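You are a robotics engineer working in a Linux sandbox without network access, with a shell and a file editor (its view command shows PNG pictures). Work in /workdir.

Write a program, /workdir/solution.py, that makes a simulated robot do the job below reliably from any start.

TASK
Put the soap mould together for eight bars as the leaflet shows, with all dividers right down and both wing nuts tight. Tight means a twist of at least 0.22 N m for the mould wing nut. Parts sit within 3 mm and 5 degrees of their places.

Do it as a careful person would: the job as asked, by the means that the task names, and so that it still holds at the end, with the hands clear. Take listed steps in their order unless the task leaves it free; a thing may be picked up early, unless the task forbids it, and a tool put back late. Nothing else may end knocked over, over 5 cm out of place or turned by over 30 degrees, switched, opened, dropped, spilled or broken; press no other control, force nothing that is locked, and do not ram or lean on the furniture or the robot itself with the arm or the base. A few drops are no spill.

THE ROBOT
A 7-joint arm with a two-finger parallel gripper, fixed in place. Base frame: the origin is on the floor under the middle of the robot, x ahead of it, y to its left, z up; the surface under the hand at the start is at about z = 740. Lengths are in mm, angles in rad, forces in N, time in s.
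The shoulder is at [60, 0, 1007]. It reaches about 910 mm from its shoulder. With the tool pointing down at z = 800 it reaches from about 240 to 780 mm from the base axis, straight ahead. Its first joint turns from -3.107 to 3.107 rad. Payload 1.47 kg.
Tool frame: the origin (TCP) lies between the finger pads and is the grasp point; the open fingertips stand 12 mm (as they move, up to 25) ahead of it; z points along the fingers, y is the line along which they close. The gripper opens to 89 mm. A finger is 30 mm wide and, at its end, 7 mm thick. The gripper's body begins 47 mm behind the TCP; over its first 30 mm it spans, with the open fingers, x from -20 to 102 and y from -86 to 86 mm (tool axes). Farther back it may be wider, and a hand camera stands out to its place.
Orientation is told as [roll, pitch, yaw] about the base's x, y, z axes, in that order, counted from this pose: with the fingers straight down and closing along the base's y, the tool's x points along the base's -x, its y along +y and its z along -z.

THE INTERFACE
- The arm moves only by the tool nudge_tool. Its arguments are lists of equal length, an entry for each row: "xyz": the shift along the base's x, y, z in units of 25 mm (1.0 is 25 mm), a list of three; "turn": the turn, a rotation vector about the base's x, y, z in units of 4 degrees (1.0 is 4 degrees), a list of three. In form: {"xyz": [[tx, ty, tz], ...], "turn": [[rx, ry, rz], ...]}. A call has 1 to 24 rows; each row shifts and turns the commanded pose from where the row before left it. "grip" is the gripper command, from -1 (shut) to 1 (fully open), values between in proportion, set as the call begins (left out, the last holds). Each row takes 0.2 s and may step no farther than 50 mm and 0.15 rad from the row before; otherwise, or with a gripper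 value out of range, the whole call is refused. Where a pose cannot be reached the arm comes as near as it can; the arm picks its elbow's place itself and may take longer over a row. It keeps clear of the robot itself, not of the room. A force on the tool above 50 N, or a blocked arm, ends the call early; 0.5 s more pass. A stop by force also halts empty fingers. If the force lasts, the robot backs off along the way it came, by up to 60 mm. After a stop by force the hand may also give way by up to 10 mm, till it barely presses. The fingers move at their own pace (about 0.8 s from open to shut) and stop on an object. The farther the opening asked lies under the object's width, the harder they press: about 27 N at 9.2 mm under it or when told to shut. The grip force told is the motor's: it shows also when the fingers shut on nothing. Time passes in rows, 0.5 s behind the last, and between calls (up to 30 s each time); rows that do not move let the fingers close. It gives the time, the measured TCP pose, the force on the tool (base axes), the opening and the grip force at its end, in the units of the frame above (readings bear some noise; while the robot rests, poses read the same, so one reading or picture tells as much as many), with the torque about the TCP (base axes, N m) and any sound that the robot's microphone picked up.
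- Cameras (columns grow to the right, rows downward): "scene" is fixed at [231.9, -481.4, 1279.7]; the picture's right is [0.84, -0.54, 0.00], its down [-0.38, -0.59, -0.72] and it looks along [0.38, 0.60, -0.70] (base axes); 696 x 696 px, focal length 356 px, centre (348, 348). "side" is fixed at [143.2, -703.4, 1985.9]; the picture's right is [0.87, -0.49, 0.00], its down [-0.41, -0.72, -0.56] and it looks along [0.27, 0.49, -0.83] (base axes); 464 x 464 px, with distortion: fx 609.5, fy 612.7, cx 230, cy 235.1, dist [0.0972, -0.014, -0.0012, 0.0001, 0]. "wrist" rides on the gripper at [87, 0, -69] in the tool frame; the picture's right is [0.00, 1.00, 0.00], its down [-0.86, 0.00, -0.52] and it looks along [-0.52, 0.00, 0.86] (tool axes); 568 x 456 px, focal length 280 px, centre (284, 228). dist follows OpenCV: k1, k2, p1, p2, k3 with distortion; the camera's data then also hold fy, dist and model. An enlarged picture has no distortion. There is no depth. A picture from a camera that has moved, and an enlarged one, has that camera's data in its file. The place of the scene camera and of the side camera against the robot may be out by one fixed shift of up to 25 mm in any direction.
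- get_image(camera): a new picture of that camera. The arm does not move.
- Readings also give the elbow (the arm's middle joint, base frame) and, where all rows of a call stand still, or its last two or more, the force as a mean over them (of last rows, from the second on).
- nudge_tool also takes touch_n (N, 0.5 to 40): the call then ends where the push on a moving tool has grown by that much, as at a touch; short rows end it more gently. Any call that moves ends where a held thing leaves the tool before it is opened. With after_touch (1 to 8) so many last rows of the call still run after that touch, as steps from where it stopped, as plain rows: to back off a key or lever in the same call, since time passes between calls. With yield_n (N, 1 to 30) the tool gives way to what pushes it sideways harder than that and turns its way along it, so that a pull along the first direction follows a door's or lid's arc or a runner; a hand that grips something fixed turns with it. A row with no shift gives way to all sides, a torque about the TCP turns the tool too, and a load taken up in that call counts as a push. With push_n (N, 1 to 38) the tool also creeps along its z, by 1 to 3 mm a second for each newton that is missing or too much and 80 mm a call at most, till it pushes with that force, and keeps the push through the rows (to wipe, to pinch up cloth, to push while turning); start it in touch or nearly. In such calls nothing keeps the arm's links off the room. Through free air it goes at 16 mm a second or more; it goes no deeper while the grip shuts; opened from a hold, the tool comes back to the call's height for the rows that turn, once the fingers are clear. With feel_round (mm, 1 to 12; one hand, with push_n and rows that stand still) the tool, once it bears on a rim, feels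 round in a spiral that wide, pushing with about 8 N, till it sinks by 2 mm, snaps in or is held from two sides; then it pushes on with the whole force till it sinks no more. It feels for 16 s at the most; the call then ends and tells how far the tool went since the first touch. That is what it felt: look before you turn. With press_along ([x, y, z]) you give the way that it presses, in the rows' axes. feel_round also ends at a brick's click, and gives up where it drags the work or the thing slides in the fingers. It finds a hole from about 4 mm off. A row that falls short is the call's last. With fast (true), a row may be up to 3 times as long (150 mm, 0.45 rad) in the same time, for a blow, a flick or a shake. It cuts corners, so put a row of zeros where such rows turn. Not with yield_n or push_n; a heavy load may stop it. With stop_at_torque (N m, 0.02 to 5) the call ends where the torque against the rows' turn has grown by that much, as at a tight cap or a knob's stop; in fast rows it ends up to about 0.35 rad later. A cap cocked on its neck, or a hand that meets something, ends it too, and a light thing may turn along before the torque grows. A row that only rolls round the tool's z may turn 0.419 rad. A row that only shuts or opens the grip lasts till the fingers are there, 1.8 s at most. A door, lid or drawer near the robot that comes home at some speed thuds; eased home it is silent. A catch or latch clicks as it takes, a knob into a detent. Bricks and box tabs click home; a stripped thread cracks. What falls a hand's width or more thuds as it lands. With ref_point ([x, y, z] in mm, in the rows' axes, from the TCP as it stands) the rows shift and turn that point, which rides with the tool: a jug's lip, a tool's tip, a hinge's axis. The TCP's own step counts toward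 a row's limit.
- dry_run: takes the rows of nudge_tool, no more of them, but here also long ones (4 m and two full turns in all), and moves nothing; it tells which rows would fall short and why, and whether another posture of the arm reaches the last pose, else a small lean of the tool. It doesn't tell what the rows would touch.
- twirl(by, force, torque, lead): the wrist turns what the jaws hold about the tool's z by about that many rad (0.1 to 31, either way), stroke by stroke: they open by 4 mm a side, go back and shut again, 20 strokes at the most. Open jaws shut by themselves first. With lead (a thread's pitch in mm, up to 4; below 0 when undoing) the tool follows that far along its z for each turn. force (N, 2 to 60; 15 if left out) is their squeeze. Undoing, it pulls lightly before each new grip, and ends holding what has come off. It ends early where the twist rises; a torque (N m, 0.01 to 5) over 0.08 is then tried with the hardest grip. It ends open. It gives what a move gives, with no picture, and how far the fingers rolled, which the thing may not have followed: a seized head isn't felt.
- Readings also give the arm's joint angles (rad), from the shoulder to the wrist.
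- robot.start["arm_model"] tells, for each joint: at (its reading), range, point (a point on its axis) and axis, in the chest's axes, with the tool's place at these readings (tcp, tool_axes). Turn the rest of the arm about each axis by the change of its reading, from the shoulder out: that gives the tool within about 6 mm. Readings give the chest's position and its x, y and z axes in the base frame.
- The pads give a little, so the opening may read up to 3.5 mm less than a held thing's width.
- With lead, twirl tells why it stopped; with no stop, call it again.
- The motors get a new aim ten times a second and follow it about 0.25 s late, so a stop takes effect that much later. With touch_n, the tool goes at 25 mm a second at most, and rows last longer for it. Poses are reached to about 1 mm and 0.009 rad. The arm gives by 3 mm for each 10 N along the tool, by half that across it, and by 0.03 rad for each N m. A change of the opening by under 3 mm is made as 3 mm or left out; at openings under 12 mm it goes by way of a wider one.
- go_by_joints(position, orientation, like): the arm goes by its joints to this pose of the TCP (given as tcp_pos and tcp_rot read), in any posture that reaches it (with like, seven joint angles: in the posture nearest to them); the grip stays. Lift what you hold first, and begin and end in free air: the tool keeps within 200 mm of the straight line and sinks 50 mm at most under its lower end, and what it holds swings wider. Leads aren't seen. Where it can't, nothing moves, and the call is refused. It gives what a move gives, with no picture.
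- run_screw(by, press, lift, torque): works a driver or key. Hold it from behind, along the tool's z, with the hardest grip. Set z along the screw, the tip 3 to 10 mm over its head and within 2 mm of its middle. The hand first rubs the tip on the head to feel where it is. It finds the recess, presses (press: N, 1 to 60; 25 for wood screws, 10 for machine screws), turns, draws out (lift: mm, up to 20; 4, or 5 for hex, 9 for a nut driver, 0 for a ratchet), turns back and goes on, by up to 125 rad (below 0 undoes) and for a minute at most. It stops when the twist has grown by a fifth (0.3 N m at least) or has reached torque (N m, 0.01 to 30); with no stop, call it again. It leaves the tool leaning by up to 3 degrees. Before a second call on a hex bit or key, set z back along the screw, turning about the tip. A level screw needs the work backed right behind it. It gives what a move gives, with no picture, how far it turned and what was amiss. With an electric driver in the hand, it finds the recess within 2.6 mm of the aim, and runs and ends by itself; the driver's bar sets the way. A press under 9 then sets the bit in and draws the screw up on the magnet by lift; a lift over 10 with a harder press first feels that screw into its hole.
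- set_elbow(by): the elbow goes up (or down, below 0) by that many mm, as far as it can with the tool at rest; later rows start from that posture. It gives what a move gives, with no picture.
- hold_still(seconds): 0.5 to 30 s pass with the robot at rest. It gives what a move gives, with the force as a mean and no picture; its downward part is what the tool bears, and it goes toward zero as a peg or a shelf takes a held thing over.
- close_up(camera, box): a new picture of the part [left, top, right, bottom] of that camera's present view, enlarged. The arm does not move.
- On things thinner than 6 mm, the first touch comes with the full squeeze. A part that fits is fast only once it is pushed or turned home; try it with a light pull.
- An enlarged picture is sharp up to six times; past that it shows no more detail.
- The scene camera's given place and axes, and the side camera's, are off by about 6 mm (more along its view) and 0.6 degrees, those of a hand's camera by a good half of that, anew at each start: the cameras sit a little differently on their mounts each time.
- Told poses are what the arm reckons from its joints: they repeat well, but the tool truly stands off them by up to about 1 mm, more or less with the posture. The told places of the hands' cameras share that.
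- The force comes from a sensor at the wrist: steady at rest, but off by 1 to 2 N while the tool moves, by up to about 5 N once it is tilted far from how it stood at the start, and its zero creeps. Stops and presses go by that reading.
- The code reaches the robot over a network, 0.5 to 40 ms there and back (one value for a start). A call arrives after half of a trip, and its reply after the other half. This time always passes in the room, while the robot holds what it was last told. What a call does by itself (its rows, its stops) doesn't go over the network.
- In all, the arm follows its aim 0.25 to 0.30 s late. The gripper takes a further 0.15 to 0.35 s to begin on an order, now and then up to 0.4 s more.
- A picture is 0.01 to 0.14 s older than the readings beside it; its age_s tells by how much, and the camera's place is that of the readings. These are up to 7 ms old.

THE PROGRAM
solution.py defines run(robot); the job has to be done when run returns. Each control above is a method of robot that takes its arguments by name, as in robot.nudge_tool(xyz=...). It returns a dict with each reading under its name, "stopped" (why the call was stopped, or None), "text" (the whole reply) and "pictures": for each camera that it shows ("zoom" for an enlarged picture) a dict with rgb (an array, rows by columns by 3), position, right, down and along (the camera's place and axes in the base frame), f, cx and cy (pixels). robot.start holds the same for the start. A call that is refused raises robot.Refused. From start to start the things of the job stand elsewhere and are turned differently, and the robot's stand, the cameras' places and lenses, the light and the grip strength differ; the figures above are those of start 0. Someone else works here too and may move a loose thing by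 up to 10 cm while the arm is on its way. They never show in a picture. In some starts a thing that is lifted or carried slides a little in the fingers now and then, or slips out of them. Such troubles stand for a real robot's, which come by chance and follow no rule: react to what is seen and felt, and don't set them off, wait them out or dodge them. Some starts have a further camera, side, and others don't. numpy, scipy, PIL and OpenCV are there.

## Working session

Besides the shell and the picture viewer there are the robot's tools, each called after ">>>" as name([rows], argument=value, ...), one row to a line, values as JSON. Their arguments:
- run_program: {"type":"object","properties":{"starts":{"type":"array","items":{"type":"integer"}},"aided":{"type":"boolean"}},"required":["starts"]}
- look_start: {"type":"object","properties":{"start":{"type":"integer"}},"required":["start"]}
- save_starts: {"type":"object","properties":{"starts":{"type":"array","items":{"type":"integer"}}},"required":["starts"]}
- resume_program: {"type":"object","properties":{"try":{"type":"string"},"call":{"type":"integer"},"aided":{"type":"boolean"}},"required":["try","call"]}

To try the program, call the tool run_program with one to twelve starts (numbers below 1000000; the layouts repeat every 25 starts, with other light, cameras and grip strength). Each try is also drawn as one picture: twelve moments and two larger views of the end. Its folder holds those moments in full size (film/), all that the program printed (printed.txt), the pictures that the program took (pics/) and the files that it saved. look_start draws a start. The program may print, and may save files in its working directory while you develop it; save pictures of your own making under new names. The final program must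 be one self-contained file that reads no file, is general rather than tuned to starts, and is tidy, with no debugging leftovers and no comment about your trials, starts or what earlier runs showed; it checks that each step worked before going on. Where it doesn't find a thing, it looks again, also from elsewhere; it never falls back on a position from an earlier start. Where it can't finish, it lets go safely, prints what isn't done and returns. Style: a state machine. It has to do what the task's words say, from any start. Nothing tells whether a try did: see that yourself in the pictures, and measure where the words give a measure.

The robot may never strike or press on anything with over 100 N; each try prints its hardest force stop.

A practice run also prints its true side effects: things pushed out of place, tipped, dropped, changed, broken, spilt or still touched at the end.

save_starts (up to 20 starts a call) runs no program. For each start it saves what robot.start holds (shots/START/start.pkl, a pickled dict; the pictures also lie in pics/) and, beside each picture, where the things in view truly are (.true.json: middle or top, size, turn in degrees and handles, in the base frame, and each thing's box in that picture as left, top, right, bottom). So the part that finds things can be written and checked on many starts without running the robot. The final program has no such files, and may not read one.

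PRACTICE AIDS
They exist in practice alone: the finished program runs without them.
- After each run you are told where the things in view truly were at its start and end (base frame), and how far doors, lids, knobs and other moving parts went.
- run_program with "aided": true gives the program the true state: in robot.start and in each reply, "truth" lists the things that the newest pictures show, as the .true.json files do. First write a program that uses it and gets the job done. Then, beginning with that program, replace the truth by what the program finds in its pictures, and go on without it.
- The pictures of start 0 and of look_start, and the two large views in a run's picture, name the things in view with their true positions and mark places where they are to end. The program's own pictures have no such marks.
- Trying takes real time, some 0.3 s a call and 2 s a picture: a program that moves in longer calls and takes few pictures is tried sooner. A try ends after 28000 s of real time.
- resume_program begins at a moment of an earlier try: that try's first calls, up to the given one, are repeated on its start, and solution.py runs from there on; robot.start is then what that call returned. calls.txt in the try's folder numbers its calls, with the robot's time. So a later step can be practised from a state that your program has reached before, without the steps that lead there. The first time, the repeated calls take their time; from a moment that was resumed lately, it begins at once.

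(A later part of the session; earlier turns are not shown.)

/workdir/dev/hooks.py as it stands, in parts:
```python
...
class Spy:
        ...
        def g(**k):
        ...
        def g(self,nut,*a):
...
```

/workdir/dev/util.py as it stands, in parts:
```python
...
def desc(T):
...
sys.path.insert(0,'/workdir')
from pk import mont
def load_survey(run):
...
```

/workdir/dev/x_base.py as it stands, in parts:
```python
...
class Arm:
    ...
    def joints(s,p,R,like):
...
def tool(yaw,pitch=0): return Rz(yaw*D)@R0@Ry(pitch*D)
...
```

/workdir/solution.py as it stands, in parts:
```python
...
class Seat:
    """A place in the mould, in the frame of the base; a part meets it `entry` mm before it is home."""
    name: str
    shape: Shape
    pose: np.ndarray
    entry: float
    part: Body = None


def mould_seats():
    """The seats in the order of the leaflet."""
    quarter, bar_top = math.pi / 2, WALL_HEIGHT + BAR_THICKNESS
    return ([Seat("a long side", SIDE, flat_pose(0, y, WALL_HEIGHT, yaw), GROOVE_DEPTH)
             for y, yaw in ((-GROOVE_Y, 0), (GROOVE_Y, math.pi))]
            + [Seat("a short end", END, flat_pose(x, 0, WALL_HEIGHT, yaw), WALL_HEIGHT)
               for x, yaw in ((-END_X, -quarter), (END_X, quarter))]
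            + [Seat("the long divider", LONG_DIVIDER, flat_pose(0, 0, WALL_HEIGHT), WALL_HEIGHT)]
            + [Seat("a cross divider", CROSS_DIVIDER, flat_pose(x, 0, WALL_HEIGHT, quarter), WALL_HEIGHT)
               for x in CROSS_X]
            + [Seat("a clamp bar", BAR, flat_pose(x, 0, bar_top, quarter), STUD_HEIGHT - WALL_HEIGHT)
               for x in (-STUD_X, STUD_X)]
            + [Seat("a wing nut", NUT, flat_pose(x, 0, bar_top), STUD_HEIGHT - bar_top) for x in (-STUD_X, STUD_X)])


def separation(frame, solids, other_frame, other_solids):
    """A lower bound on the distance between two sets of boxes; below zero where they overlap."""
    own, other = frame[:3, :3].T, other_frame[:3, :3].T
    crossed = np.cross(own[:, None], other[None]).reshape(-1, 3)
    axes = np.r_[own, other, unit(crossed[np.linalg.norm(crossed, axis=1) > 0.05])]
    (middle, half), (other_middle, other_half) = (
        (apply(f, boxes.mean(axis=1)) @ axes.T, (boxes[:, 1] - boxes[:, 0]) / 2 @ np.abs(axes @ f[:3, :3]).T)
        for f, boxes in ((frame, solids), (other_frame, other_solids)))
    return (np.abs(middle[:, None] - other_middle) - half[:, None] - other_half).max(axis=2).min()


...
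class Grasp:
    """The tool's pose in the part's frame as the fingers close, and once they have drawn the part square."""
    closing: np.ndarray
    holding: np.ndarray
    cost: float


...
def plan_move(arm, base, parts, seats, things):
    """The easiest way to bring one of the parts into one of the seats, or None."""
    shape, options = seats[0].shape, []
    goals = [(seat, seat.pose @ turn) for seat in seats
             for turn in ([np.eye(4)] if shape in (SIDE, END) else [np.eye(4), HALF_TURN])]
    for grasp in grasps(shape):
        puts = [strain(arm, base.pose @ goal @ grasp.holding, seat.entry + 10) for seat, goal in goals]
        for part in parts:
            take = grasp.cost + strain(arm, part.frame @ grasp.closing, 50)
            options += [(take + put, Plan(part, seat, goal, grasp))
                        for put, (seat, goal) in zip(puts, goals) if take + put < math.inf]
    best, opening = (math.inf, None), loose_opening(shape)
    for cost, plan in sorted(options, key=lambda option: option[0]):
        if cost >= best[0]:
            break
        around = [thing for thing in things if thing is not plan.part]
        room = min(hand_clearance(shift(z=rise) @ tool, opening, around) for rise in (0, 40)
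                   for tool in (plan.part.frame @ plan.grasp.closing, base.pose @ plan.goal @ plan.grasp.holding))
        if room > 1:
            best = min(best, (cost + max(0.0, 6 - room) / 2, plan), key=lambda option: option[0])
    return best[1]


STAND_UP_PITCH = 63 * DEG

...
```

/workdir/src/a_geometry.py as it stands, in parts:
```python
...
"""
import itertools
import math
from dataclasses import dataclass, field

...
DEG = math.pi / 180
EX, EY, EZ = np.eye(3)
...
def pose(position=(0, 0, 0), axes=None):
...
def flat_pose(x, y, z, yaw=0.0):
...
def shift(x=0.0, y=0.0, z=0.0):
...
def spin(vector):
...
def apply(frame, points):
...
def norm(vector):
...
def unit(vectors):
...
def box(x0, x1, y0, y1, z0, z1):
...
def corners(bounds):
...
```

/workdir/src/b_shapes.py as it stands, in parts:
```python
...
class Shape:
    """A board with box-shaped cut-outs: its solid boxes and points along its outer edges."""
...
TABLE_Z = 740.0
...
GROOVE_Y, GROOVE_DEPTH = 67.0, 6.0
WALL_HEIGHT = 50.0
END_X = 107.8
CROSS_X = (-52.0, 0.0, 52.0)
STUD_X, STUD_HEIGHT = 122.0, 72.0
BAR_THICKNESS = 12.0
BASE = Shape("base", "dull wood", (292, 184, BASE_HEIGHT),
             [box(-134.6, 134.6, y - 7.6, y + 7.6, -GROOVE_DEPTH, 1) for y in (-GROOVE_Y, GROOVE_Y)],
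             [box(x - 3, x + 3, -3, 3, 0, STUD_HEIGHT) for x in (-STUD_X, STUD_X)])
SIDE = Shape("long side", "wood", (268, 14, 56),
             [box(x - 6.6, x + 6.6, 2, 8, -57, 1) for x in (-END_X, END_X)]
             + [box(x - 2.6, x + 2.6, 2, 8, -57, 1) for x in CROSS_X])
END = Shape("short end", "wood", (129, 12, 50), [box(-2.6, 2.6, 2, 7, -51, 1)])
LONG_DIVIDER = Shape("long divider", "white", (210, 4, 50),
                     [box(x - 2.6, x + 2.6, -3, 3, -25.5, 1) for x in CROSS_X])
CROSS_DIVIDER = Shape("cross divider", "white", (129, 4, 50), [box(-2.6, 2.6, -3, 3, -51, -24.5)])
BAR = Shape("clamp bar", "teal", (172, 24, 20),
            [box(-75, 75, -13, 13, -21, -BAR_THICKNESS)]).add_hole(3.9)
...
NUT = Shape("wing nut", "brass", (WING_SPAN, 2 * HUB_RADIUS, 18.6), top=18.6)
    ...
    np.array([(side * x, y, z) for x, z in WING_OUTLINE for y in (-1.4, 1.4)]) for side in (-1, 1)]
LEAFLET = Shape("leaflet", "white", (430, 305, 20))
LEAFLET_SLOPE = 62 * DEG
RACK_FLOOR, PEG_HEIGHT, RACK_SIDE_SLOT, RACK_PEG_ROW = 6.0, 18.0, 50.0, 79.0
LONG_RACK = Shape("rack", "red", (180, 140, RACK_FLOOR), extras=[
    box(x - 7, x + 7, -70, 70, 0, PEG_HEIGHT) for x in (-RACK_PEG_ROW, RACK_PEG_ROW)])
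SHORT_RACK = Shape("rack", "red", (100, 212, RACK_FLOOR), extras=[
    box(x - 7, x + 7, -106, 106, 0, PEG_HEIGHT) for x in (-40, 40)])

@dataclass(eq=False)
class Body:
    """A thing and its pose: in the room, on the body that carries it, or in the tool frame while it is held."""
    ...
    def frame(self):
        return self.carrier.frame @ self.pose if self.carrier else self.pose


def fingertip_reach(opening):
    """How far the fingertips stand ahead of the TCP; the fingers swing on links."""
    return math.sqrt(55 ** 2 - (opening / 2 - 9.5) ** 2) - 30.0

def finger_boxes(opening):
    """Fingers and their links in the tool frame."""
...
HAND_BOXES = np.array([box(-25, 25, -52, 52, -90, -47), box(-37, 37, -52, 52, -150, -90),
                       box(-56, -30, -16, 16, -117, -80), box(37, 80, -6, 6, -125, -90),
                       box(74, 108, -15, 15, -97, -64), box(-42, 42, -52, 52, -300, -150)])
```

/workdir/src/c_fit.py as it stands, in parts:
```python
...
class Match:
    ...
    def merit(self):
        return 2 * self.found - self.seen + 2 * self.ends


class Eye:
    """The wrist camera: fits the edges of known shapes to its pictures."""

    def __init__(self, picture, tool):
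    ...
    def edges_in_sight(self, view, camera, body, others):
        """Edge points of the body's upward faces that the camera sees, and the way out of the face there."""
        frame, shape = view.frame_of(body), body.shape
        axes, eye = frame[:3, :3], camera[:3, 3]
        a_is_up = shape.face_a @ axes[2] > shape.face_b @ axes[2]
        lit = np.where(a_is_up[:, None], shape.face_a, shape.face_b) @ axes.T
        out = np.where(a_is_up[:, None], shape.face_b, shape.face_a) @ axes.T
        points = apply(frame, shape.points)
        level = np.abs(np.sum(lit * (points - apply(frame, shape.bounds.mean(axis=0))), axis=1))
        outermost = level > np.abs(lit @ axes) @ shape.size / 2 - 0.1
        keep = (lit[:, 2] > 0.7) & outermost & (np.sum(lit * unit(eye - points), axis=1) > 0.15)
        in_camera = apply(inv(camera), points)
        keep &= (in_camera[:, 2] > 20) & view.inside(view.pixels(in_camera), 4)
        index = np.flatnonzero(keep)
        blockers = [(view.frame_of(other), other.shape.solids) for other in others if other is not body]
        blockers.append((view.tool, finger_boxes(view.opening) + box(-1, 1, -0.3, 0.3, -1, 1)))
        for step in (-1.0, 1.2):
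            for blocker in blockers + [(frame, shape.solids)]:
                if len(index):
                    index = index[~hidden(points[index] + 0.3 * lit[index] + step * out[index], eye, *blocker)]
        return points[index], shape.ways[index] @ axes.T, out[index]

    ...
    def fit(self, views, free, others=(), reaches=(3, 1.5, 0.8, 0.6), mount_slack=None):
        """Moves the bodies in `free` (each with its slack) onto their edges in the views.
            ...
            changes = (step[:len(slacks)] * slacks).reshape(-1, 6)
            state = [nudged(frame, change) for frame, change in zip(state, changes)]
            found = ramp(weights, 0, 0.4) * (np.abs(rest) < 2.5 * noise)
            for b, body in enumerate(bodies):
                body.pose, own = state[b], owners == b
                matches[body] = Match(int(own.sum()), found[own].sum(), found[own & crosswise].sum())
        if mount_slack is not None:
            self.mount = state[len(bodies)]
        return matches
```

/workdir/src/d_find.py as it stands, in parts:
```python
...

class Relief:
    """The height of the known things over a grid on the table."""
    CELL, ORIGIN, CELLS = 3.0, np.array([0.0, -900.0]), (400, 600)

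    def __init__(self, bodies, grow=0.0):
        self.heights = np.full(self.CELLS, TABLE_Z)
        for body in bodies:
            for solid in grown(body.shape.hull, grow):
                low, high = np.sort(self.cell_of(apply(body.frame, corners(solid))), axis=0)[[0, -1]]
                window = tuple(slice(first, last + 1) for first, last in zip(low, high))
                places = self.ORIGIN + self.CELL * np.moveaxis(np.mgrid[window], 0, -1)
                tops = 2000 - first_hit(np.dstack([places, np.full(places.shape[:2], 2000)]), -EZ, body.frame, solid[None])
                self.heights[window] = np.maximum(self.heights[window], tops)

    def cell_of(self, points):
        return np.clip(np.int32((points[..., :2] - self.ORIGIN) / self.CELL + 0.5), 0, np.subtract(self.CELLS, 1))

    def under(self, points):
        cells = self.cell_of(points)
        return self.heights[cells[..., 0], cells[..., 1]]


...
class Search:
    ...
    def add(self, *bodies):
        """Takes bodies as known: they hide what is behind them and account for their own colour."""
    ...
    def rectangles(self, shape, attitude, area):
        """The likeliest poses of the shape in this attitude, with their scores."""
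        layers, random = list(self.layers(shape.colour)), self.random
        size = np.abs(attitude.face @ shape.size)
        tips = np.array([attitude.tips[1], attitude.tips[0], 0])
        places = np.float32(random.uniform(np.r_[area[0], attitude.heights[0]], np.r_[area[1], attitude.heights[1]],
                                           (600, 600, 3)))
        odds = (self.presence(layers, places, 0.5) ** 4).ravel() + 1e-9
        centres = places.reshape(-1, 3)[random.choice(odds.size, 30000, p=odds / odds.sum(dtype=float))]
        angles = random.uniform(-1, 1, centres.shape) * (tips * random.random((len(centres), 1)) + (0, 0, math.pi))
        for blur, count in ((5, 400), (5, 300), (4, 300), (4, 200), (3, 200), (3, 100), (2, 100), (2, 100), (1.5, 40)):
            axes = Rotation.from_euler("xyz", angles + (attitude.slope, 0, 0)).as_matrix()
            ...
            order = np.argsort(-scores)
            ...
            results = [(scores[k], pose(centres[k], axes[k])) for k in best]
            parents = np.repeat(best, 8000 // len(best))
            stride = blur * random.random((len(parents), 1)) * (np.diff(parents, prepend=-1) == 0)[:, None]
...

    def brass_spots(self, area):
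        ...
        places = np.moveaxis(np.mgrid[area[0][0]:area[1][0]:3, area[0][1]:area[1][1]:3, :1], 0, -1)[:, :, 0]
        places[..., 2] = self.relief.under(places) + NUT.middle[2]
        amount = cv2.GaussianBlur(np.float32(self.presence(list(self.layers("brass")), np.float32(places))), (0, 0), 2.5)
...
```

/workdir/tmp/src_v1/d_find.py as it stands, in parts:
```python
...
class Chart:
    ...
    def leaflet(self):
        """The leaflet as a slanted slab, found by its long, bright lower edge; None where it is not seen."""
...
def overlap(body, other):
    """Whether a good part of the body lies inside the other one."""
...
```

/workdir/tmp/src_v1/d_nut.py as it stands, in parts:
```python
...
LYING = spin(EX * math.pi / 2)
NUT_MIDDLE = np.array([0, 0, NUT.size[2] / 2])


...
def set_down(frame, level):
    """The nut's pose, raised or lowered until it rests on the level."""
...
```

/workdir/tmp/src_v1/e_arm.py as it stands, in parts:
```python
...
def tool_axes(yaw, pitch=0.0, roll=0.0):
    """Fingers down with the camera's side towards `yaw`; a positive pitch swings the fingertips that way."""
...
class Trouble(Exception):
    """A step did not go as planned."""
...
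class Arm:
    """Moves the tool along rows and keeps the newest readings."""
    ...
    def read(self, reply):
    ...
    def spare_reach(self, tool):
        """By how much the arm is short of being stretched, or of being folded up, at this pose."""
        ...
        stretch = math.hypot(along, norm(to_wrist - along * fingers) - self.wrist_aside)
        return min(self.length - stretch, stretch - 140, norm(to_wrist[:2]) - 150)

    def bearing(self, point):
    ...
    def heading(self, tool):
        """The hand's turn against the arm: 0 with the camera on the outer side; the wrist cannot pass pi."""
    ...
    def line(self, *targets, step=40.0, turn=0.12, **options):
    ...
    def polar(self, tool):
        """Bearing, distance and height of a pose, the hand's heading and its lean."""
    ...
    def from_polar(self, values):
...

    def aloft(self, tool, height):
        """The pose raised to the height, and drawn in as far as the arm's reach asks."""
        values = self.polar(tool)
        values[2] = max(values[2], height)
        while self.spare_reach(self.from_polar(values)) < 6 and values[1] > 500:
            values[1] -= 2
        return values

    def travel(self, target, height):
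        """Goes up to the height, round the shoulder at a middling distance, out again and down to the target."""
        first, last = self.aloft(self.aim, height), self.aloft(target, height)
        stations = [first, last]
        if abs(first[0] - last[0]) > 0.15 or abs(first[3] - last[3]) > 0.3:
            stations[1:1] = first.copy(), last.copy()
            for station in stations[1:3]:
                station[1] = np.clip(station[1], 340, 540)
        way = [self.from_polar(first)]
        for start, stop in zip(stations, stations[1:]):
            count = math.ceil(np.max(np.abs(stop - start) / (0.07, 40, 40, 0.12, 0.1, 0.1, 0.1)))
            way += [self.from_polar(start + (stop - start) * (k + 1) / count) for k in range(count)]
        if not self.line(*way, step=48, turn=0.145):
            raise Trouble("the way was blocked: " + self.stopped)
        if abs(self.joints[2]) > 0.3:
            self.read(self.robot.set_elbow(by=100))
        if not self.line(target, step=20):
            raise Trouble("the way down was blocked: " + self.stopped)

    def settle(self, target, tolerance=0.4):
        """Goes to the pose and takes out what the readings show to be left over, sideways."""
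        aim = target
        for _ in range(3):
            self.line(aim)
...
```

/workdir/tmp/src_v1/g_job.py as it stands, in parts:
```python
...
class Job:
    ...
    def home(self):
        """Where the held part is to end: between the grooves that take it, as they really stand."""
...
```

```bash
cd /workdir && python3 - <<'E'
p='src/b_shapes.py'; s=open(p).read()
s=s.replace('''LEAFLET = Shape("leaflet", "white", (430, 305, 20))
''','''LEAFLET = Shape("leaflet", "white", (430, 60, 10), extras=[box(-215, 215, 30, 275, -30, 0)])
''')
s=s.replace('''@dataclass(eq=False)
class Body:''','''DIVIDERS = (LONG_DIVIDER, CROSS_DIVIDER)


def turned_over(shape, axis, angle=math.pi):
    """A turn of the shape about an axis through its middle."""
    return shift(*shape.middle) @ spin(axis * angle) @ shift(*-shape.middle)


def symmetries(shape):
    """The turns that leave a board looking the same."""
    return np.eye(4), turned_over(shape, EY if shape in (SIDE, END) else EZ)


@dataclass(eq=False)
class Body:''')
s=s.replace('''        return self.carrier.frame @ self.pose if self.carrier else self.pose
''','''        return self.carrier.frame @ self.pose if self.carrier else self.pose

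    @property
    def middle(self):
        return apply(self.frame, self.shape.middle)
''')
open(p,'w').write(s)

p='src/c_fit.py'; s=open(p).read()
s=s.replace("apply(frame, shape.bounds.mean(axis=0))","apply(frame, shape.middle)")
s=s.replace("keep = (lit[:, 2] > 0.7)","keep = (lit[:, 2] > 0.42)")
s=s.replace('''        return 2 * self.found - self.seen + 2 * self.ends
''','''        return 2 * self.found - self.seen + 2 * self.ends

    @property
    def convincing(self):
        return self.seen > 15 and self.share > 0.7
''')
s+='''    def best_fit(self, views, body, starts, freedom, others, reaches):
        """Fits the body from each of several poses and leaves it at the one that matches best."""
        trials = []
        for start in starts:
            body.pose = start
            trials.append((self.fit(views, {body: freedom}, others, reaches)[body], body.pose))
        match, body.pose = max(trials, key=lambda trial: trial[0].merit)
        return match


'''
s=s.replace('''        return matches


    def best_fit''','''        return matches

    def best_fit''')
open(p,'w').write(s)

p='src/d_nut.py'; s=open(p).read()
s=s.replace("NUT_MIDDLE = np.array([0, 0, NUT.size[2] / 2])\n","").replace("NUT_MIDDLE","NUT.middle")
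open(p,'w').write(s)

p='src/d_find.py'; s=open(p).read()
s=s.replace("odds.size, 30000","odds.size, 20000").replace("8000 // len(best)","4000 // len(best)")
s=s.replace('''class Relief:''','''def skin(solids, spacing=16.0):
    """Points over the faces of the boxes."""
    points = []
    for low, high in solids:
        grid = np.array(list(itertools.product(*(np.linspace(a, b, math.ceil((b - a) / spacing) + 1)
                                                 for a, b in zip(low, high)))))
        points.append(grid[np.any((grid == low) | (grid == high), axis=1)])
    return np.concatenate(points)


class Relief:''')
open(p,'w').write(s)

p='src/e_arm.py'; s=open(p).read()
a=s.index("    def aloft(self"); b=s.index("    def settle(self")
s=s[:a]+'''    def aloft(self, tool, height):
        """The pose raised to the height, and drawn in as far as the arm's reach asks."""
        values = self.polar(tool)
        values[2] = max(values[2], height)
        while self.spare_reach(self.from_polar(values)) < 6 and values[1] > 500:
            values[1] -= 2
        return values

    def route(self, target, height, distances):
        """A way up to the height, round the shoulder within these distances, and out again to over the target."""
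        first, last = self.aloft(self.aim, height), self.aloft(target, height)
        stations = [first, last]
        if abs(first[0] - last[0]) > 0.15 or abs(first[3] - last[3]) > 0.3:
            stations[1:1] = first.copy(), last.copy()
            for station in stations[1:3]:
                station[1] = np.clip(station[1], *distances)
        way = [self.from_polar(first)]
        for start, stop in zip(stations, stations[1:]):
            count = math.ceil(np.max(np.abs(stop - start) / (0.07, 40, 40, 0.12, 0.1, 0.1, 0.1)))
            way += [self.from_polar(start + (stop - start) * (k + 1) / count) for k in range(count)]
        return way

    def travel(self, way, target):
        if not self.line(*way, step=48, turn=0.145):
            raise Trouble("the way was blocked: " + self.stopped)
        if abs(self.joints[2]) > 0.3 and target[2, 2] < -0.8:
            self.read(self.robot.set_elbow(by=100))
        if not self.line(target, step=20):
            raise Trouble("the way down was blocked: " + self.stopped)

'''+s[b:]
s=s.replace('''        return min(self.length - stretch, stretch - 140, norm(to_wrist[:2]) - 150)
''','''        to_camera = apply(tool, HAND_BOXES[4].mean(axis=0)) - self.shoulder
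        return min(self.length - stretch, stretch - 140, norm(to_wrist[:2]) - 160, norm(to_camera[:2]) - 150)
''')
open(p,'w').write(s)
E
cat > src/f_plan.py <<'E'
# ---------------------------------------------------------------- planning grasps

TABLE = Body(Shape("table", "grey", (30, 30, 30)), pose((0, 0, TABLE_Z)))
TABLE.shape.solids = box(-2000, 2000, -2000, 2000, -100, 0)[None]
REACH_MARGIN = 10.0
STANDOFF = 55.0
STEEPEST_LEAN = 66 * DEG
PROP_LEAN = 30 * DEG


@dataclass(eq=False)
class Seat:
    """A place in the mould, in the frame of the base; a part meets it `entry` mm before it is home."""
    name: str
    shape: Shape
    pose: np.ndarray
    entry: float
    part: Body = None


def mould_seats():
    """The seats in the order of the leaflet."""
    quarter, bar_top = math.pi / 2, WALL_HEIGHT + BAR_THICKNESS
    return ([Seat("a long side", SIDE, flat_pose(0, y, WALL_HEIGHT, yaw), GROOVE_DEPTH)
             for y, yaw in ((-GROOVE_Y, 0), (GROOVE_Y, math.pi))]
            + [Seat("a short end", END, flat_pose(x, 0, WALL_HEIGHT, yaw), WALL_HEIGHT)
               for x, yaw in ((-END_X, -quarter), (END_X, quarter))]
            + [Seat("the long divider", LONG_DIVIDER, flat_pose(0, 0, WALL_HEIGHT), WALL_HEIGHT)]
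            + [Seat("a cross divider", CROSS_DIVIDER, flat_pose(x, 0, WALL_HEIGHT, quarter), WALL_HEIGHT)
               for x in CROSS_X]
            + [Seat("a clamp bar", BAR, flat_pose(x, 0, bar_top, quarter), STUD_HEIGHT - WALL_HEIGHT)
               for x in (-STUD_X, STUD_X)]
            + [Seat("a wing nut", NUT, flat_pose(x, 0, bar_top), STUD_HEIGHT - bar_top) for x in (-STUD_X, STUD_X)])


def separation(frame, solids, other_frame, other_solids):
    """A lower bound on the distance between two sets of boxes; below zero where they overlap."""
    own, other = frame[:3, :3].T, other_frame[:3, :3].T
    crossed = np.cross(own[:, None], other[None]).reshape(-1, 3)
    axes = np.r_[own, other, unit(crossed[np.linalg.norm(crossed, axis=1) > 0.05])]
    (middle, half), (other_middle, other_half) = (
        (apply(f, boxes.mean(axis=1)) @ axes.T, (boxes[:, 1] - boxes[:, 0]) / 2 @ np.abs(axes @ f[:3, :3]).T)
        for f, boxes in ((frame, solids), (other_frame, other_solids)))
    return (np.abs(middle[:, None] - other_middle) - half[:, None] - other_half).max(axis=2).min()


def clearance(frame, solids, bodies):
    return min((separation(frame, solids, body.frame, body.shape.solids) for body in bodies), default=math.inf)


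def hand_clearance(tool, opening, bodies):
    return clearance(tool, np.r_[finger_boxes(opening), HAND_BOXES], bodies)


def strain(arm, tool, rise):
    """How awkward it is for the arm to work at a pose and `rise` mm above it; infinite where it cannot."""
    lean = math.acos(min(-tool[2, 2], 1))
    if lean > STEEPEST_LEAN:
        return math.inf
    spare = min(arm.spare_reach(tool), arm.spare_reach(shift(z=rise) @ tool))
    spare_turn = 176 * DEG - abs(arm.heading(tool)) - max(0.0, lean - 20 * DEG)
    if spare < REACH_MARGIN or spare_turn < 0:
        return math.inf
    return max(0.0, 30 - spare) / 10 + max(0.0, 26 * DEG - spare_turn) / (5 * DEG) - 0.1 * spare_turn + 0.4


def cheapest(options, surcharge):
    """Of (cost, option) pairs the option that is cheapest once a surcharge, dear to work out, is added."""
    best = math.inf, None
    for cost, option in sorted(options, key=lambda pair: pair[0]):
        if cost >= best[0]:
            break
        best = min(best, (cost + surcharge(option), option), key=lambda pair: pair[0])
    return best[1]


@dataclass(eq=False)
class Grasp:
    """The tool's pose in the part's frame as the fingers close, and once they have drawn the part square."""
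    closing: np.ndarray
    holding: np.ndarray
    width: float
    play: float
    cost: float

    @property
    def opening(self):
        return self.width + 2 * self.play

    def crowding(self, tool, around):
        """The cost of what is near the hand at this pose of the tool and on its way there."""
        room = min(hand_clearance(tool @ shift(z=-back), self.opening, around) for back in (0, STANDOFF))
        return max(0.0, 5 - room) / 2 if room > 1 else math.inf


def grasp_from_above(width, offset, depth, yaw, pitch, roll=0.0, play=7.0, cost=0.0):
    tip = (offset, 0, 15.5 * abs(math.sin(pitch)) - depth)
    closing, holding = (pose(tip, tool_axes(yaw, pitch, lean)) @ shift(z=-fingertip_reach(width)) for lean in (roll, 0))
    return Grasp(closing, holding, width, play, cost + abs(pitch) / (6 * DEG) + abs(roll) / (4 * DEG) + (7 - play) / 2)


@functools.cache
def seating_grasps(shape):
    """Ways to hold a part by its faces so that it can go into the mould with an end or a notch in the camera's view.

    The offsets count away from the camera's side.
    """
    offsets = {SIDE: (0, -25, 25, -50, 50, -75, 75), LONG_DIVIDER: (-20, -35, 0, 25, -60, 50),
               BAR: (0, -20, 20, -40, 40)}.get(shape, (22, 17, 28, 11, -24, -32))
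    depths = (11, 16) if shape is BAR else (28, 21)
    rolls = (0, -8, 8, -16, 16) if shape is BAR else (0,)
    return [grasp_from_above(shape.size[1], -offset * math.cos(yaw), depth, yaw, pitch * DEG, roll * DEG, play,
                             0.7 * rank + 3 * (depth != depths[0]))
            for (rank, offset), depth, yaw, pitch, roll, play in itertools.product(
                enumerate(offsets), depths, (0, math.pi), (0, 8, -8, 16, -16, 24, 32, 40, 48), rolls, (7, 3.5))]


@functools.cache
def shifting_grasps(shape):
    """Ways to hold a part from any of its four long faces, only to set it down in another way."""
    result = []
    for quarters in range(4):
        stance = turned_over(shape, EX, quarters * math.pi / 2)
        length, width, height = np.abs(stance[:3, :3] @ shape.size)
        top = stance @ shift(*shape.middle) @ shift(z=height / 2)
        if shape is BAR and quarters % 2:
            top, width = shift(z=(height - width) * 0 + (shape.size[2] - BAR_THICKNESS) / 2) @ top, BAR_THICKNESS
        for offset, yaw, pitch, depth, play in itertools.product(
                (0, -0.15, 0.15, -0.3, 0.3), (0, math.pi), (0, -12, 12, -28, 28, -45, 45),
                (min(height - 1.2, 26), min(height / 2, 14)) if height > 6 else (height - 1.2,), (7, 3.5)):
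            grasp = grasp_from_above(width, offset * length, depth, yaw, pitch * DEG, 0, play,
                                     abs(offset) * length / 15 + 3 * (depth < min(height - 2, 20)))
            result.append(replace(grasp, closing=top @ grasp.closing, holding=top @ grasp.holding))
    return result


@dataclass(eq=False)
class Plan:
    """Takes the part, as if it stood at `stance`, and brings it into a seat or else to rest at a pose."""
    part: Body
    stance: np.ndarray
    grasp: Grasp
    seat: Seat = None
    rest: np.ndarray = None


def plan_seating(arm, base, parts, seats, things):
    """The easiest way to bring one of the parts into one of the seats, or None."""
    shape, options = seats[0].shape, []
    for grasp in seating_grasps(shape):
        puts = [(strain(arm, base.pose @ seat.pose @ grasp.holding, seat.entry + 10), seat) for seat in seats]
        for part, turn in itertools.product(parts, symmetries(shape)):
            take = grasp.cost + strain(arm, part.frame @ turn @ grasp.closing, 40)
            options += [(take + put, Plan(part, turn, grasp, seat)) for put, seat in puts]

    def crowding(plan):
        around, grasp = [thing for thing in things if thing is not plan.part], plan.grasp
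        cost = grasp.crowding(plan.part.frame @ plan.stance @ grasp.closing, around)
        return cost + (cost < math.inf and grasp.crowding(base.pose @ plan.seat.pose @ grasp.holding, around))
    return cheapest(options, crowding)


def free_spots(arm, things, count):
    """Places on the table within easy reach that have the most room round them."""
    relief = Relief(things)
    room = ndimage.distance_transform_edt(relief.heights <= TABLE_Z + 1) * relief.CELL
    spots = [np.r_[arm.shoulder[:2] + distance * np.array([math.cos(bearing), math.sin(bearing)]), TABLE_Z]
             for bearing in np.arange(-56, 57, 7) * DEG for distance in (330, 400, 470, 540, 610)]
    spots = [spot for spot in spots if spot[0] > 330 and abs(spot[1]) < 470]
    return sorted(spots, key=lambda spot: -room[tuple(relief.cell_of(spot))])[:count]


def resting(frame, shape, level):
    """The pose raised or lowered until the shape rests on the level."""
    return shift(z=level - apply(frame, corners(shape.bounds))[:, 2].min()) @ frame


def rests(arm, shape, things):
    """Poses in which a part can be left, each with its cost: upright, on end or flat.

    A divider is too thin to stand, so it is propped on end in a wide slot of the long rack.
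    """
    quarter, to_middle = math.pi / 2, shift(*-shape.middle)
    attitudes = [(spin(EX * side * quarter), 9) for side in (-1, 1)]
    if shape not in DIVIDERS:
        attitudes += [(spin(EY * side * quarter), 3) for side in (-1, 1)] + [(np.eye(4), 0)]
    for (rank, spot), (attitude, cost), yaw in itertools.product(
            enumerate(free_spots(arm, things, 10)), attitudes, np.arange(8) * math.pi / 4):
        frame = resting(flat_pose(*spot, arm.bearing(spot) + yaw) @ attitude @ to_middle, shape, TABLE_Z)
        yield cost + rank / 4, frame
    racks = [thing for thing in things if thing.shape is LONG_RACK and shape in DIVIDERS]
    for rack, row, slot, lean, end, edge in itertools.product(racks, *[(-1, 1)] * 5):
        foot = rack.pose @ shift(row * RACK_PEG_ROW, slot * RACK_SIDE_SLOT + 4.8 * lean, 1.2) @ spin(EX * lean * PROP_LEAN)
        yield 3, (foot @ shift(z=shape.size[0] / 2) @ spin(EZ * (edge + 1) * quarter) @ spin(EY * end * quarter)
                  @ to_middle)


def plan_shifting(arm, base, part, seats, things, held=None):
    """A way to set the part down so that it can then be seated, or at least lies flat and free; None if none."""
    around, shape = [thing for thing in things if thing is not part], part.shape
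    takes = [(0.0, held)] if held else [(grasp.cost + strain(arm, part.frame @ grasp.closing, 40), grasp)
                                        for grasp in shifting_grasps(shape)]
    if not held:
        takes = [(cost + grasp.crowding(part.frame @ grasp.closing, around), grasp)
                 for cost, grasp in takes if cost < math.inf]
    takes = [take for take in sorted(takes, key=lambda take: take[0])[:40] if take[0] < math.inf]
    options = [(cost + rest_cost + strain(arm, rest @ grasp.holding, 40), Plan(part, np.eye(4), grasp, rest=rest))
               for rest_cost, rest in rests(arm, shape, around) for cost, grasp in takes]
    others = [thing for thing in around if thing is not TABLE and not (thing.shape is LONG_RACK and shape in DIVIDERS)]
    outlook = {}

    def surcharge(plan):
        if outlook.get(id(plan.rest)) == math.inf or clearance(plan.rest, shape.solids, others) < 20:
            return math.inf
        cost = plan.grasp.crowding(plan.rest @ plan.grasp.holding, around)
        if cost < math.inf and id(plan.rest) not in outlook:
            if abs(plan.rest[2, 1]) > 0.99 and clearance(plan.rest, shape.solids, [
                    thing for thing in around if thing is not TABLE]) > 30:
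                outlook[id(plan.rest)] = 12.0
            else:
                onward = plan_seating(arm, base, [Body(shape, plan.rest)], seats, around)
                outlook[id(plan.rest)] = 0.0 if onward else math.inf
        return cost + outlook.get(id(plan.rest), 0.0)
    return cheapest(options, surcharge)


E
python3 - <<'E'
old=open('/workdir/tmp/src_v1/f_plan.py').read()
nut=old[old.index('STAND_UP_PITCH = '):].replace("NUT_MIDDLE","NUT.middle")
open('/workdir/src/f_plan_nut.py','w').write("# ---------------------------------------------------------------- planning for the wing nuts\n\n"+nut)
p='/workdir/src/a_geometry.py'; s=open(p).read()
s=s.replace("import itertools","import functools\nimport itertools").replace("import dataclass, field","import dataclass, replace")
open(p,'w').write(s)
p='/workdir/src/f_plan.py'; s=open(p).read()
s=s.replace("shift(z=(height - width) * 0 + (shape.size[2] - BAR_THICKNESS) / 2)","shift(z=(width - BAR_THICKNESS) / 2)")
s=s.replace("top = stance @ shift(*shape.middle) @ shift(z=height / 2)","top = stance @ shift(*shape.middle + EZ * height / 2)")
open(p,'w').write(s)
E
ls src; cat > dev/t10.py <<'E'
exec(open('/workdir/dev/util.py').read())
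st=pickle.load(open('shots/0/start.pkl','rb'))
class R: start=st
arm=Arm(R)
SH={'long mould side':SIDE,'short mould end':END,'long divider':LONG_DIVIDER,'cross divider':CROSS_DIVIDER,'teal clamp bar':BAR}
def gd(g,tool):
    lean=arm.polar(tool)[4:6]/DEG
    return 'c%.0f w%.0f l%d,%d h%d r%d'%(g.cost,g.width,*lean.round(),arm.heading(tool)/DEG,arm.spare_reach(tool))
def world(s):
    eye,V,T=load_survey('runs/006_start%d'%s)
    t=[t for t in T if 'base' in t['name']][0]; base=Body(BASE,flat_pose(*t['centre'][:2],761,t['yaw']*DEG))
    loose=[Body(SH[t['name']],flat_pose(*t['centre'][:2],t['centre'][2]+SH[t['name']].size[2]/2,t['yaw']*DEG)) for t in T if t['name'] in SH]
    loose+=[Body(NUT,set_down(flat_pose(*t['centre'],t['yaw']*DEG)@(LYING if t['tilt'] else np.eye(4))@shift(*-NUT.middle),740)) for t in T if 'nut' in t['name']]
    c=np.mean([t['centre'] for t in T if 'cross' in t['name']],axis=0); fx=[TABLE,Body(SHORT_RACK,pose((c[0],c[1],746)))]
    c=[t['centre'] for t in T if 'long div' in t['name']][0]; fx.append(Body(LONG_RACK,flat_pose(c[0],c[1],746,math.pi/2)))
    return base,loose,fx
if __name__=='__main__':
  for s in map(int,sys.argv[2:]):
    base,loose,fx=world(s); t0=time.time()
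    seats=mould_seats()[:10]; out=[]; done=set()
    while any(x.part is None for x in seats):
        sh=[x for x in seats if x.part is None][0].shape
        things=fx+[base]+loose+[x.part for x in seats if x.part]; free=[x for x in seats if x.shape is sh and not x.part]; nm=sh.name.split()[0][0]+sh.name.split()[1][0]
        if sys.argv[1]=='flat' and sh not in done:
            done.add(sh); part=[b for b in loose if b.shape is sh][0]; around=[t for t in things if t is not part]
            spot=free_spots(arm,around,4)[3]; part.pose=resting(flat_pose(*spot,s*1.3)@spin(EX*math.pi/2)@shift(*-sh.middle),sh,740); t1=time.time()
            q=plan_shifting(arm,base,part,free,things)
            if q is None: print(s,nm,'NO SHIFT')
            else:
                part.pose=q.rest; p=plan_seating(arm,base,[part],free,things)
                print(s,nm,'%.0fs'%(time.time()-t1),gd(q.grasp,q.rest@q.grasp.holding),desc(q.rest),'->',p and (gd(p.grasp,part.pose@p.stance@p.grasp.closing),gd(p.grasp,base.pose@p.seat.pose@p.grasp.holding)))
        p=plan_seating(arm,base,[b for b in loose if b.shape is sh],free,things)
        if p is None:
            out.append('NONE '+nm); free[0].part=Body(sh,free[0].pose,carrier=base); loose.remove([b for b in loose if b.shape is sh][0]); continue
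        a=p.part.frame@p.stance@p.grasp.closing; b=base.pose@p.seat.pose@p.grasp.holding
        if p.grasp.cost>0: out.append('%s(%s > h%d r%d)'%(nm,gd(p.grasp,a),arm.heading(b)/DEG,arm.spare_reach(b)))
        loose.remove(p.part); p.seat.part=Body(sh,p.seat.pose,carrier=base)
    if sys.argv[1]!='flat': print(s,'%.1f'%(time.time()-t0),' '.join(out))
E
sed -i 's/^from pk import mont/from pk import mont\nimport os; os.chdir("\/workdir")/' dev/util.py
(python3 dev/t10.py seat 0 1 2 3 4 5 & python3 dev/t10.py seat 6 7 8 9 10 11; wait)
```

```text
a_geometry.py
b_shapes.py
c_fit.py
d_find.py
d_nut.py
e_arm.py
f_plan.py
f_plan_nut.py
g_job.py
0 2.8 cb(c3 w24 l0,16 h-26 r46 > h63 r128) cb(c2 w24 l8,0 h-80 r22 > h73 r127)
6 2.4 
7 2.3 cb(c2 w24 l-8,0 h81 r27 > h47 r37) cb(c4 w24 l0,24 h-13 r25 > h70 r208)Traceback (most recent call last):
  File "/workdir/dev/t10.py", line 32, in <module>
    p=plan_seating(arm,base,[b for b in loose if b.shape is sh],free,things)
  File "<string>", line 1092, in plan_seating
  File "<string>", line 996, in strain
ValueError: math domain error
Traceback (most recent call last):
  File "/workdir/dev/t10.py", line 32, in <module>
    p=plan_seating(arm,base,[b for b in loose if b.shape is sh],free,things)
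  File "<string>", line 1092, in plan_seating
  File "<string>", line 996, in strain
ValueError: math domain error
```

```bash
cd /workdir && sed -i 's/lean = math.acos(min(-tool\[2, 2\], 1))/lean = math.atan2(norm(tool[:2, 2]), -tool[2, 2])/' src/f_plan.py && (python3 dev/t10.py seat 1 2 3 4 5 & python3 dev/t10.py seat 8 9 10 11; wait) && (timeout 500 python3 dev/t10.py flat 0 2 & timeout 500 python3 dev/t10.py flat 7 9; wait)
```

```text
8 2.7 ls(c3 w14 l0,16 h44 r26 > h-4 r172) ld(c1 w4 l0,0 h-136 r36 > h-11 r218) cb(c4 w24 l0,24 h25 r24 > h81 r140)
9 2.7 cb(c6 w24 l-8,24 h44 r18 > h84 r204)
10 2.6 cb(c4 w24 l0,24 h11 r23 > h87 r179)
11 2.7 cb(c7 w24 l0,32 h65 r32 > h-80 r13)
1 3.0 ls(c3 w14 l0,-16 h-124 r29 > h34 r69)
2 2.4 cb(c3 w24 l0,16 h0 r35 > h-13 r249)
3 2.9 ls(c1 w14 l0,8 h53 r26 > h-4 r205) cb(c2 w24 l-8,0 h82 r46 > h73 r142) cb(c3 w24 l0,16 h-33 r30 > h80 r142)
4 3.7 cb(c3 w24 l0,-16 h130 r30 > h-83 r194) cb(c3 w24 l8,8 h-60 r29 > h-88 r90)
5 3.2 cb(c3 w24 l-8,8 h55 r33 > h82 r209) cb(c5 w24 l0,32 h34 r23 > h86 r56)
7 ls 1s c5 w56 l0,-62 h0 r112 [346.28 -166.44 874.00 | -125.00 -90.00 0.00] -> ('c4 w14 l0,-66 h84 r208', 'c4 w14 l0,24 h-38 r80')
7 se 1s c5 w50 l0,-62 h-42 r165 [354.84 -185.04 804.50 | -170.00 -90.00 0.00] -> ('c7 w12 l0,-50 h41 r196', 'c7 w12 l0,40 h-116 r177')
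7 ld 1s c0 w50 l0,60 h-28 r244 [632.70 278.00 838.13 | 90.00 -60.00 0.00] -> ('c5 w4 l-35,-52 h-132 r82', 'c5 w4 l0,32 h-28 r25')
7 cd 1s c0 w50 l0,60 h-29 r253 [612.45 278.00 803.06 | 90.00 -60.00 0.00] -> ('c5 w4 l-35,-52 h-132 r82', 'c5 w4 l0,32 h66 r79')
7 cb 2s c5 w12 l0,-62 h0 r117 [335.96 -181.19 826.00 | -125.00 -90.00 0.00] -> ('c8 w24 l0,-42 h85 r173', 'c8 w24 l0,48 h71 r203')
9 ls 1s c5 w56 l0,62 h0 r203 [438.96 -478.84 874.00 | 41.00 -90.00 0.00] -> ('c4 w14 l0,-66 h-87 r58', 'c4 w14 l0,24 h-18 r96')
9 se 1s c5 w50 l0,62 h0 r209 [441.23 -476.87 804.50 | 41.00 -90.00 0.00] -> ('c4 w12 l0,-66 h-87 r57', 'c4 w12 l0,24 h84 r80')
9 ld 1s c0 w50 l0,60 h-28 r244 [632.70 278.00 838.13 | 90.00 -60.00 0.00] -> ('c8 w4 l-33,-38 h-127 r48', 'c8 w4 l0,48 h-8 r44')
9 cd 1s c0 w50 l0,60 h-29 r253 [612.45 278.00 803.06 | 90.00 -60.00 0.00] -> ('c5 w4 l-35,-52 h-132 r82', 'c5 w4 l0,32 h86 r142')
9 cb 2s c5 w12 l0,62 h0 r213 [452.55 -467.03 826.00 | 41.00 -90.00 0.00] -> ('c4 w24 l0,-66 h-87 r56', 'c4 w24 l0,24 h80 r68')
0 ls 1s c5 w56 l0,62 h0 r135 [385.08 -432.12 874.00 | -34.00 90.00 0.00] -> ('c4 w14 l0,-66 h86 r121', 'c4 w14 l0,24 h-12 r139')
0 se 1s c5 w50 l0,62 h0 r139 [341.14 -461.76 804.50 | 34.00 -90.00 0.00] -> ('c4 w12 l0,-66 h-87 r119', 'c4 w12 l0,24 h68 r124')
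0 ld 1s c0 w50 l0,60 h-28 r244 [632.70 278.00 838.13 | 90.00 -60.00 0.00] -> ('c8 w4 l-33,-38 h-127 r48', 'c8 w4 l0,48 h-20 r124')
0 cd 1s c0 w50 l0,60 h-29 r253 [612.45 278.00 803.06 | 90.00 -60.00 0.00] -> ('c9 w4 l-33,-38 h-127 r50', 'c9 w4 l0,48 h71 r182')
0 cb 12s c3 w12 l0,0 h0 r184 [353.57 -453.37 752.00 | 90.00 0.00 -56.00] -> None
2 ls 1s c5 w56 l0,62 h-93 r183 [353.16 -205.44 874.00 | 35.00 90.00 0.00] -> ('c4 w14 l0,-66 h0 r93', 'c4 w14 l0,24 h90 r119')
2 se 11s c0 w50 l0,0 h0 r114 [315.88 209.66 746.00 | 90.00 0.00 -145.00] -> None
2 ld 1s c0 w50 l0,-60 h-32 r32 [437.30 278.00 838.13 | 90.00 -60.00 -180.00] -> ('c5 w4 l-35,-52 h36 r127', 'c5 w4 l0,32 h88 r183')
2 cd 1s c2 w50 l0,-48 h-31 r51 [457.55 278.00 803.06 | 90.00 -60.00 -180.00] -> ('c5 w4 l-35,-52 h36 r128', 'c5 w4 l0,32 h0 r158')
2 cb 1s c5 w12 l0,62 h-93 r187 [338.41 -195.12 826.00 | 35.00 90.00 0.00] -> ('c4 w24 l0,-66 h0 r96', 'c4 w24 l0,24 h12 r224')<sys>:0: UserWarning: Gimbal lock detected. Setting third angle to zero since it is not possible to uniquely determine all angles.
<sys>:0: UserWarning: Gimbal lock detected. Setting third angle to zero since it is not possible to uniquely determine all angles.
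```

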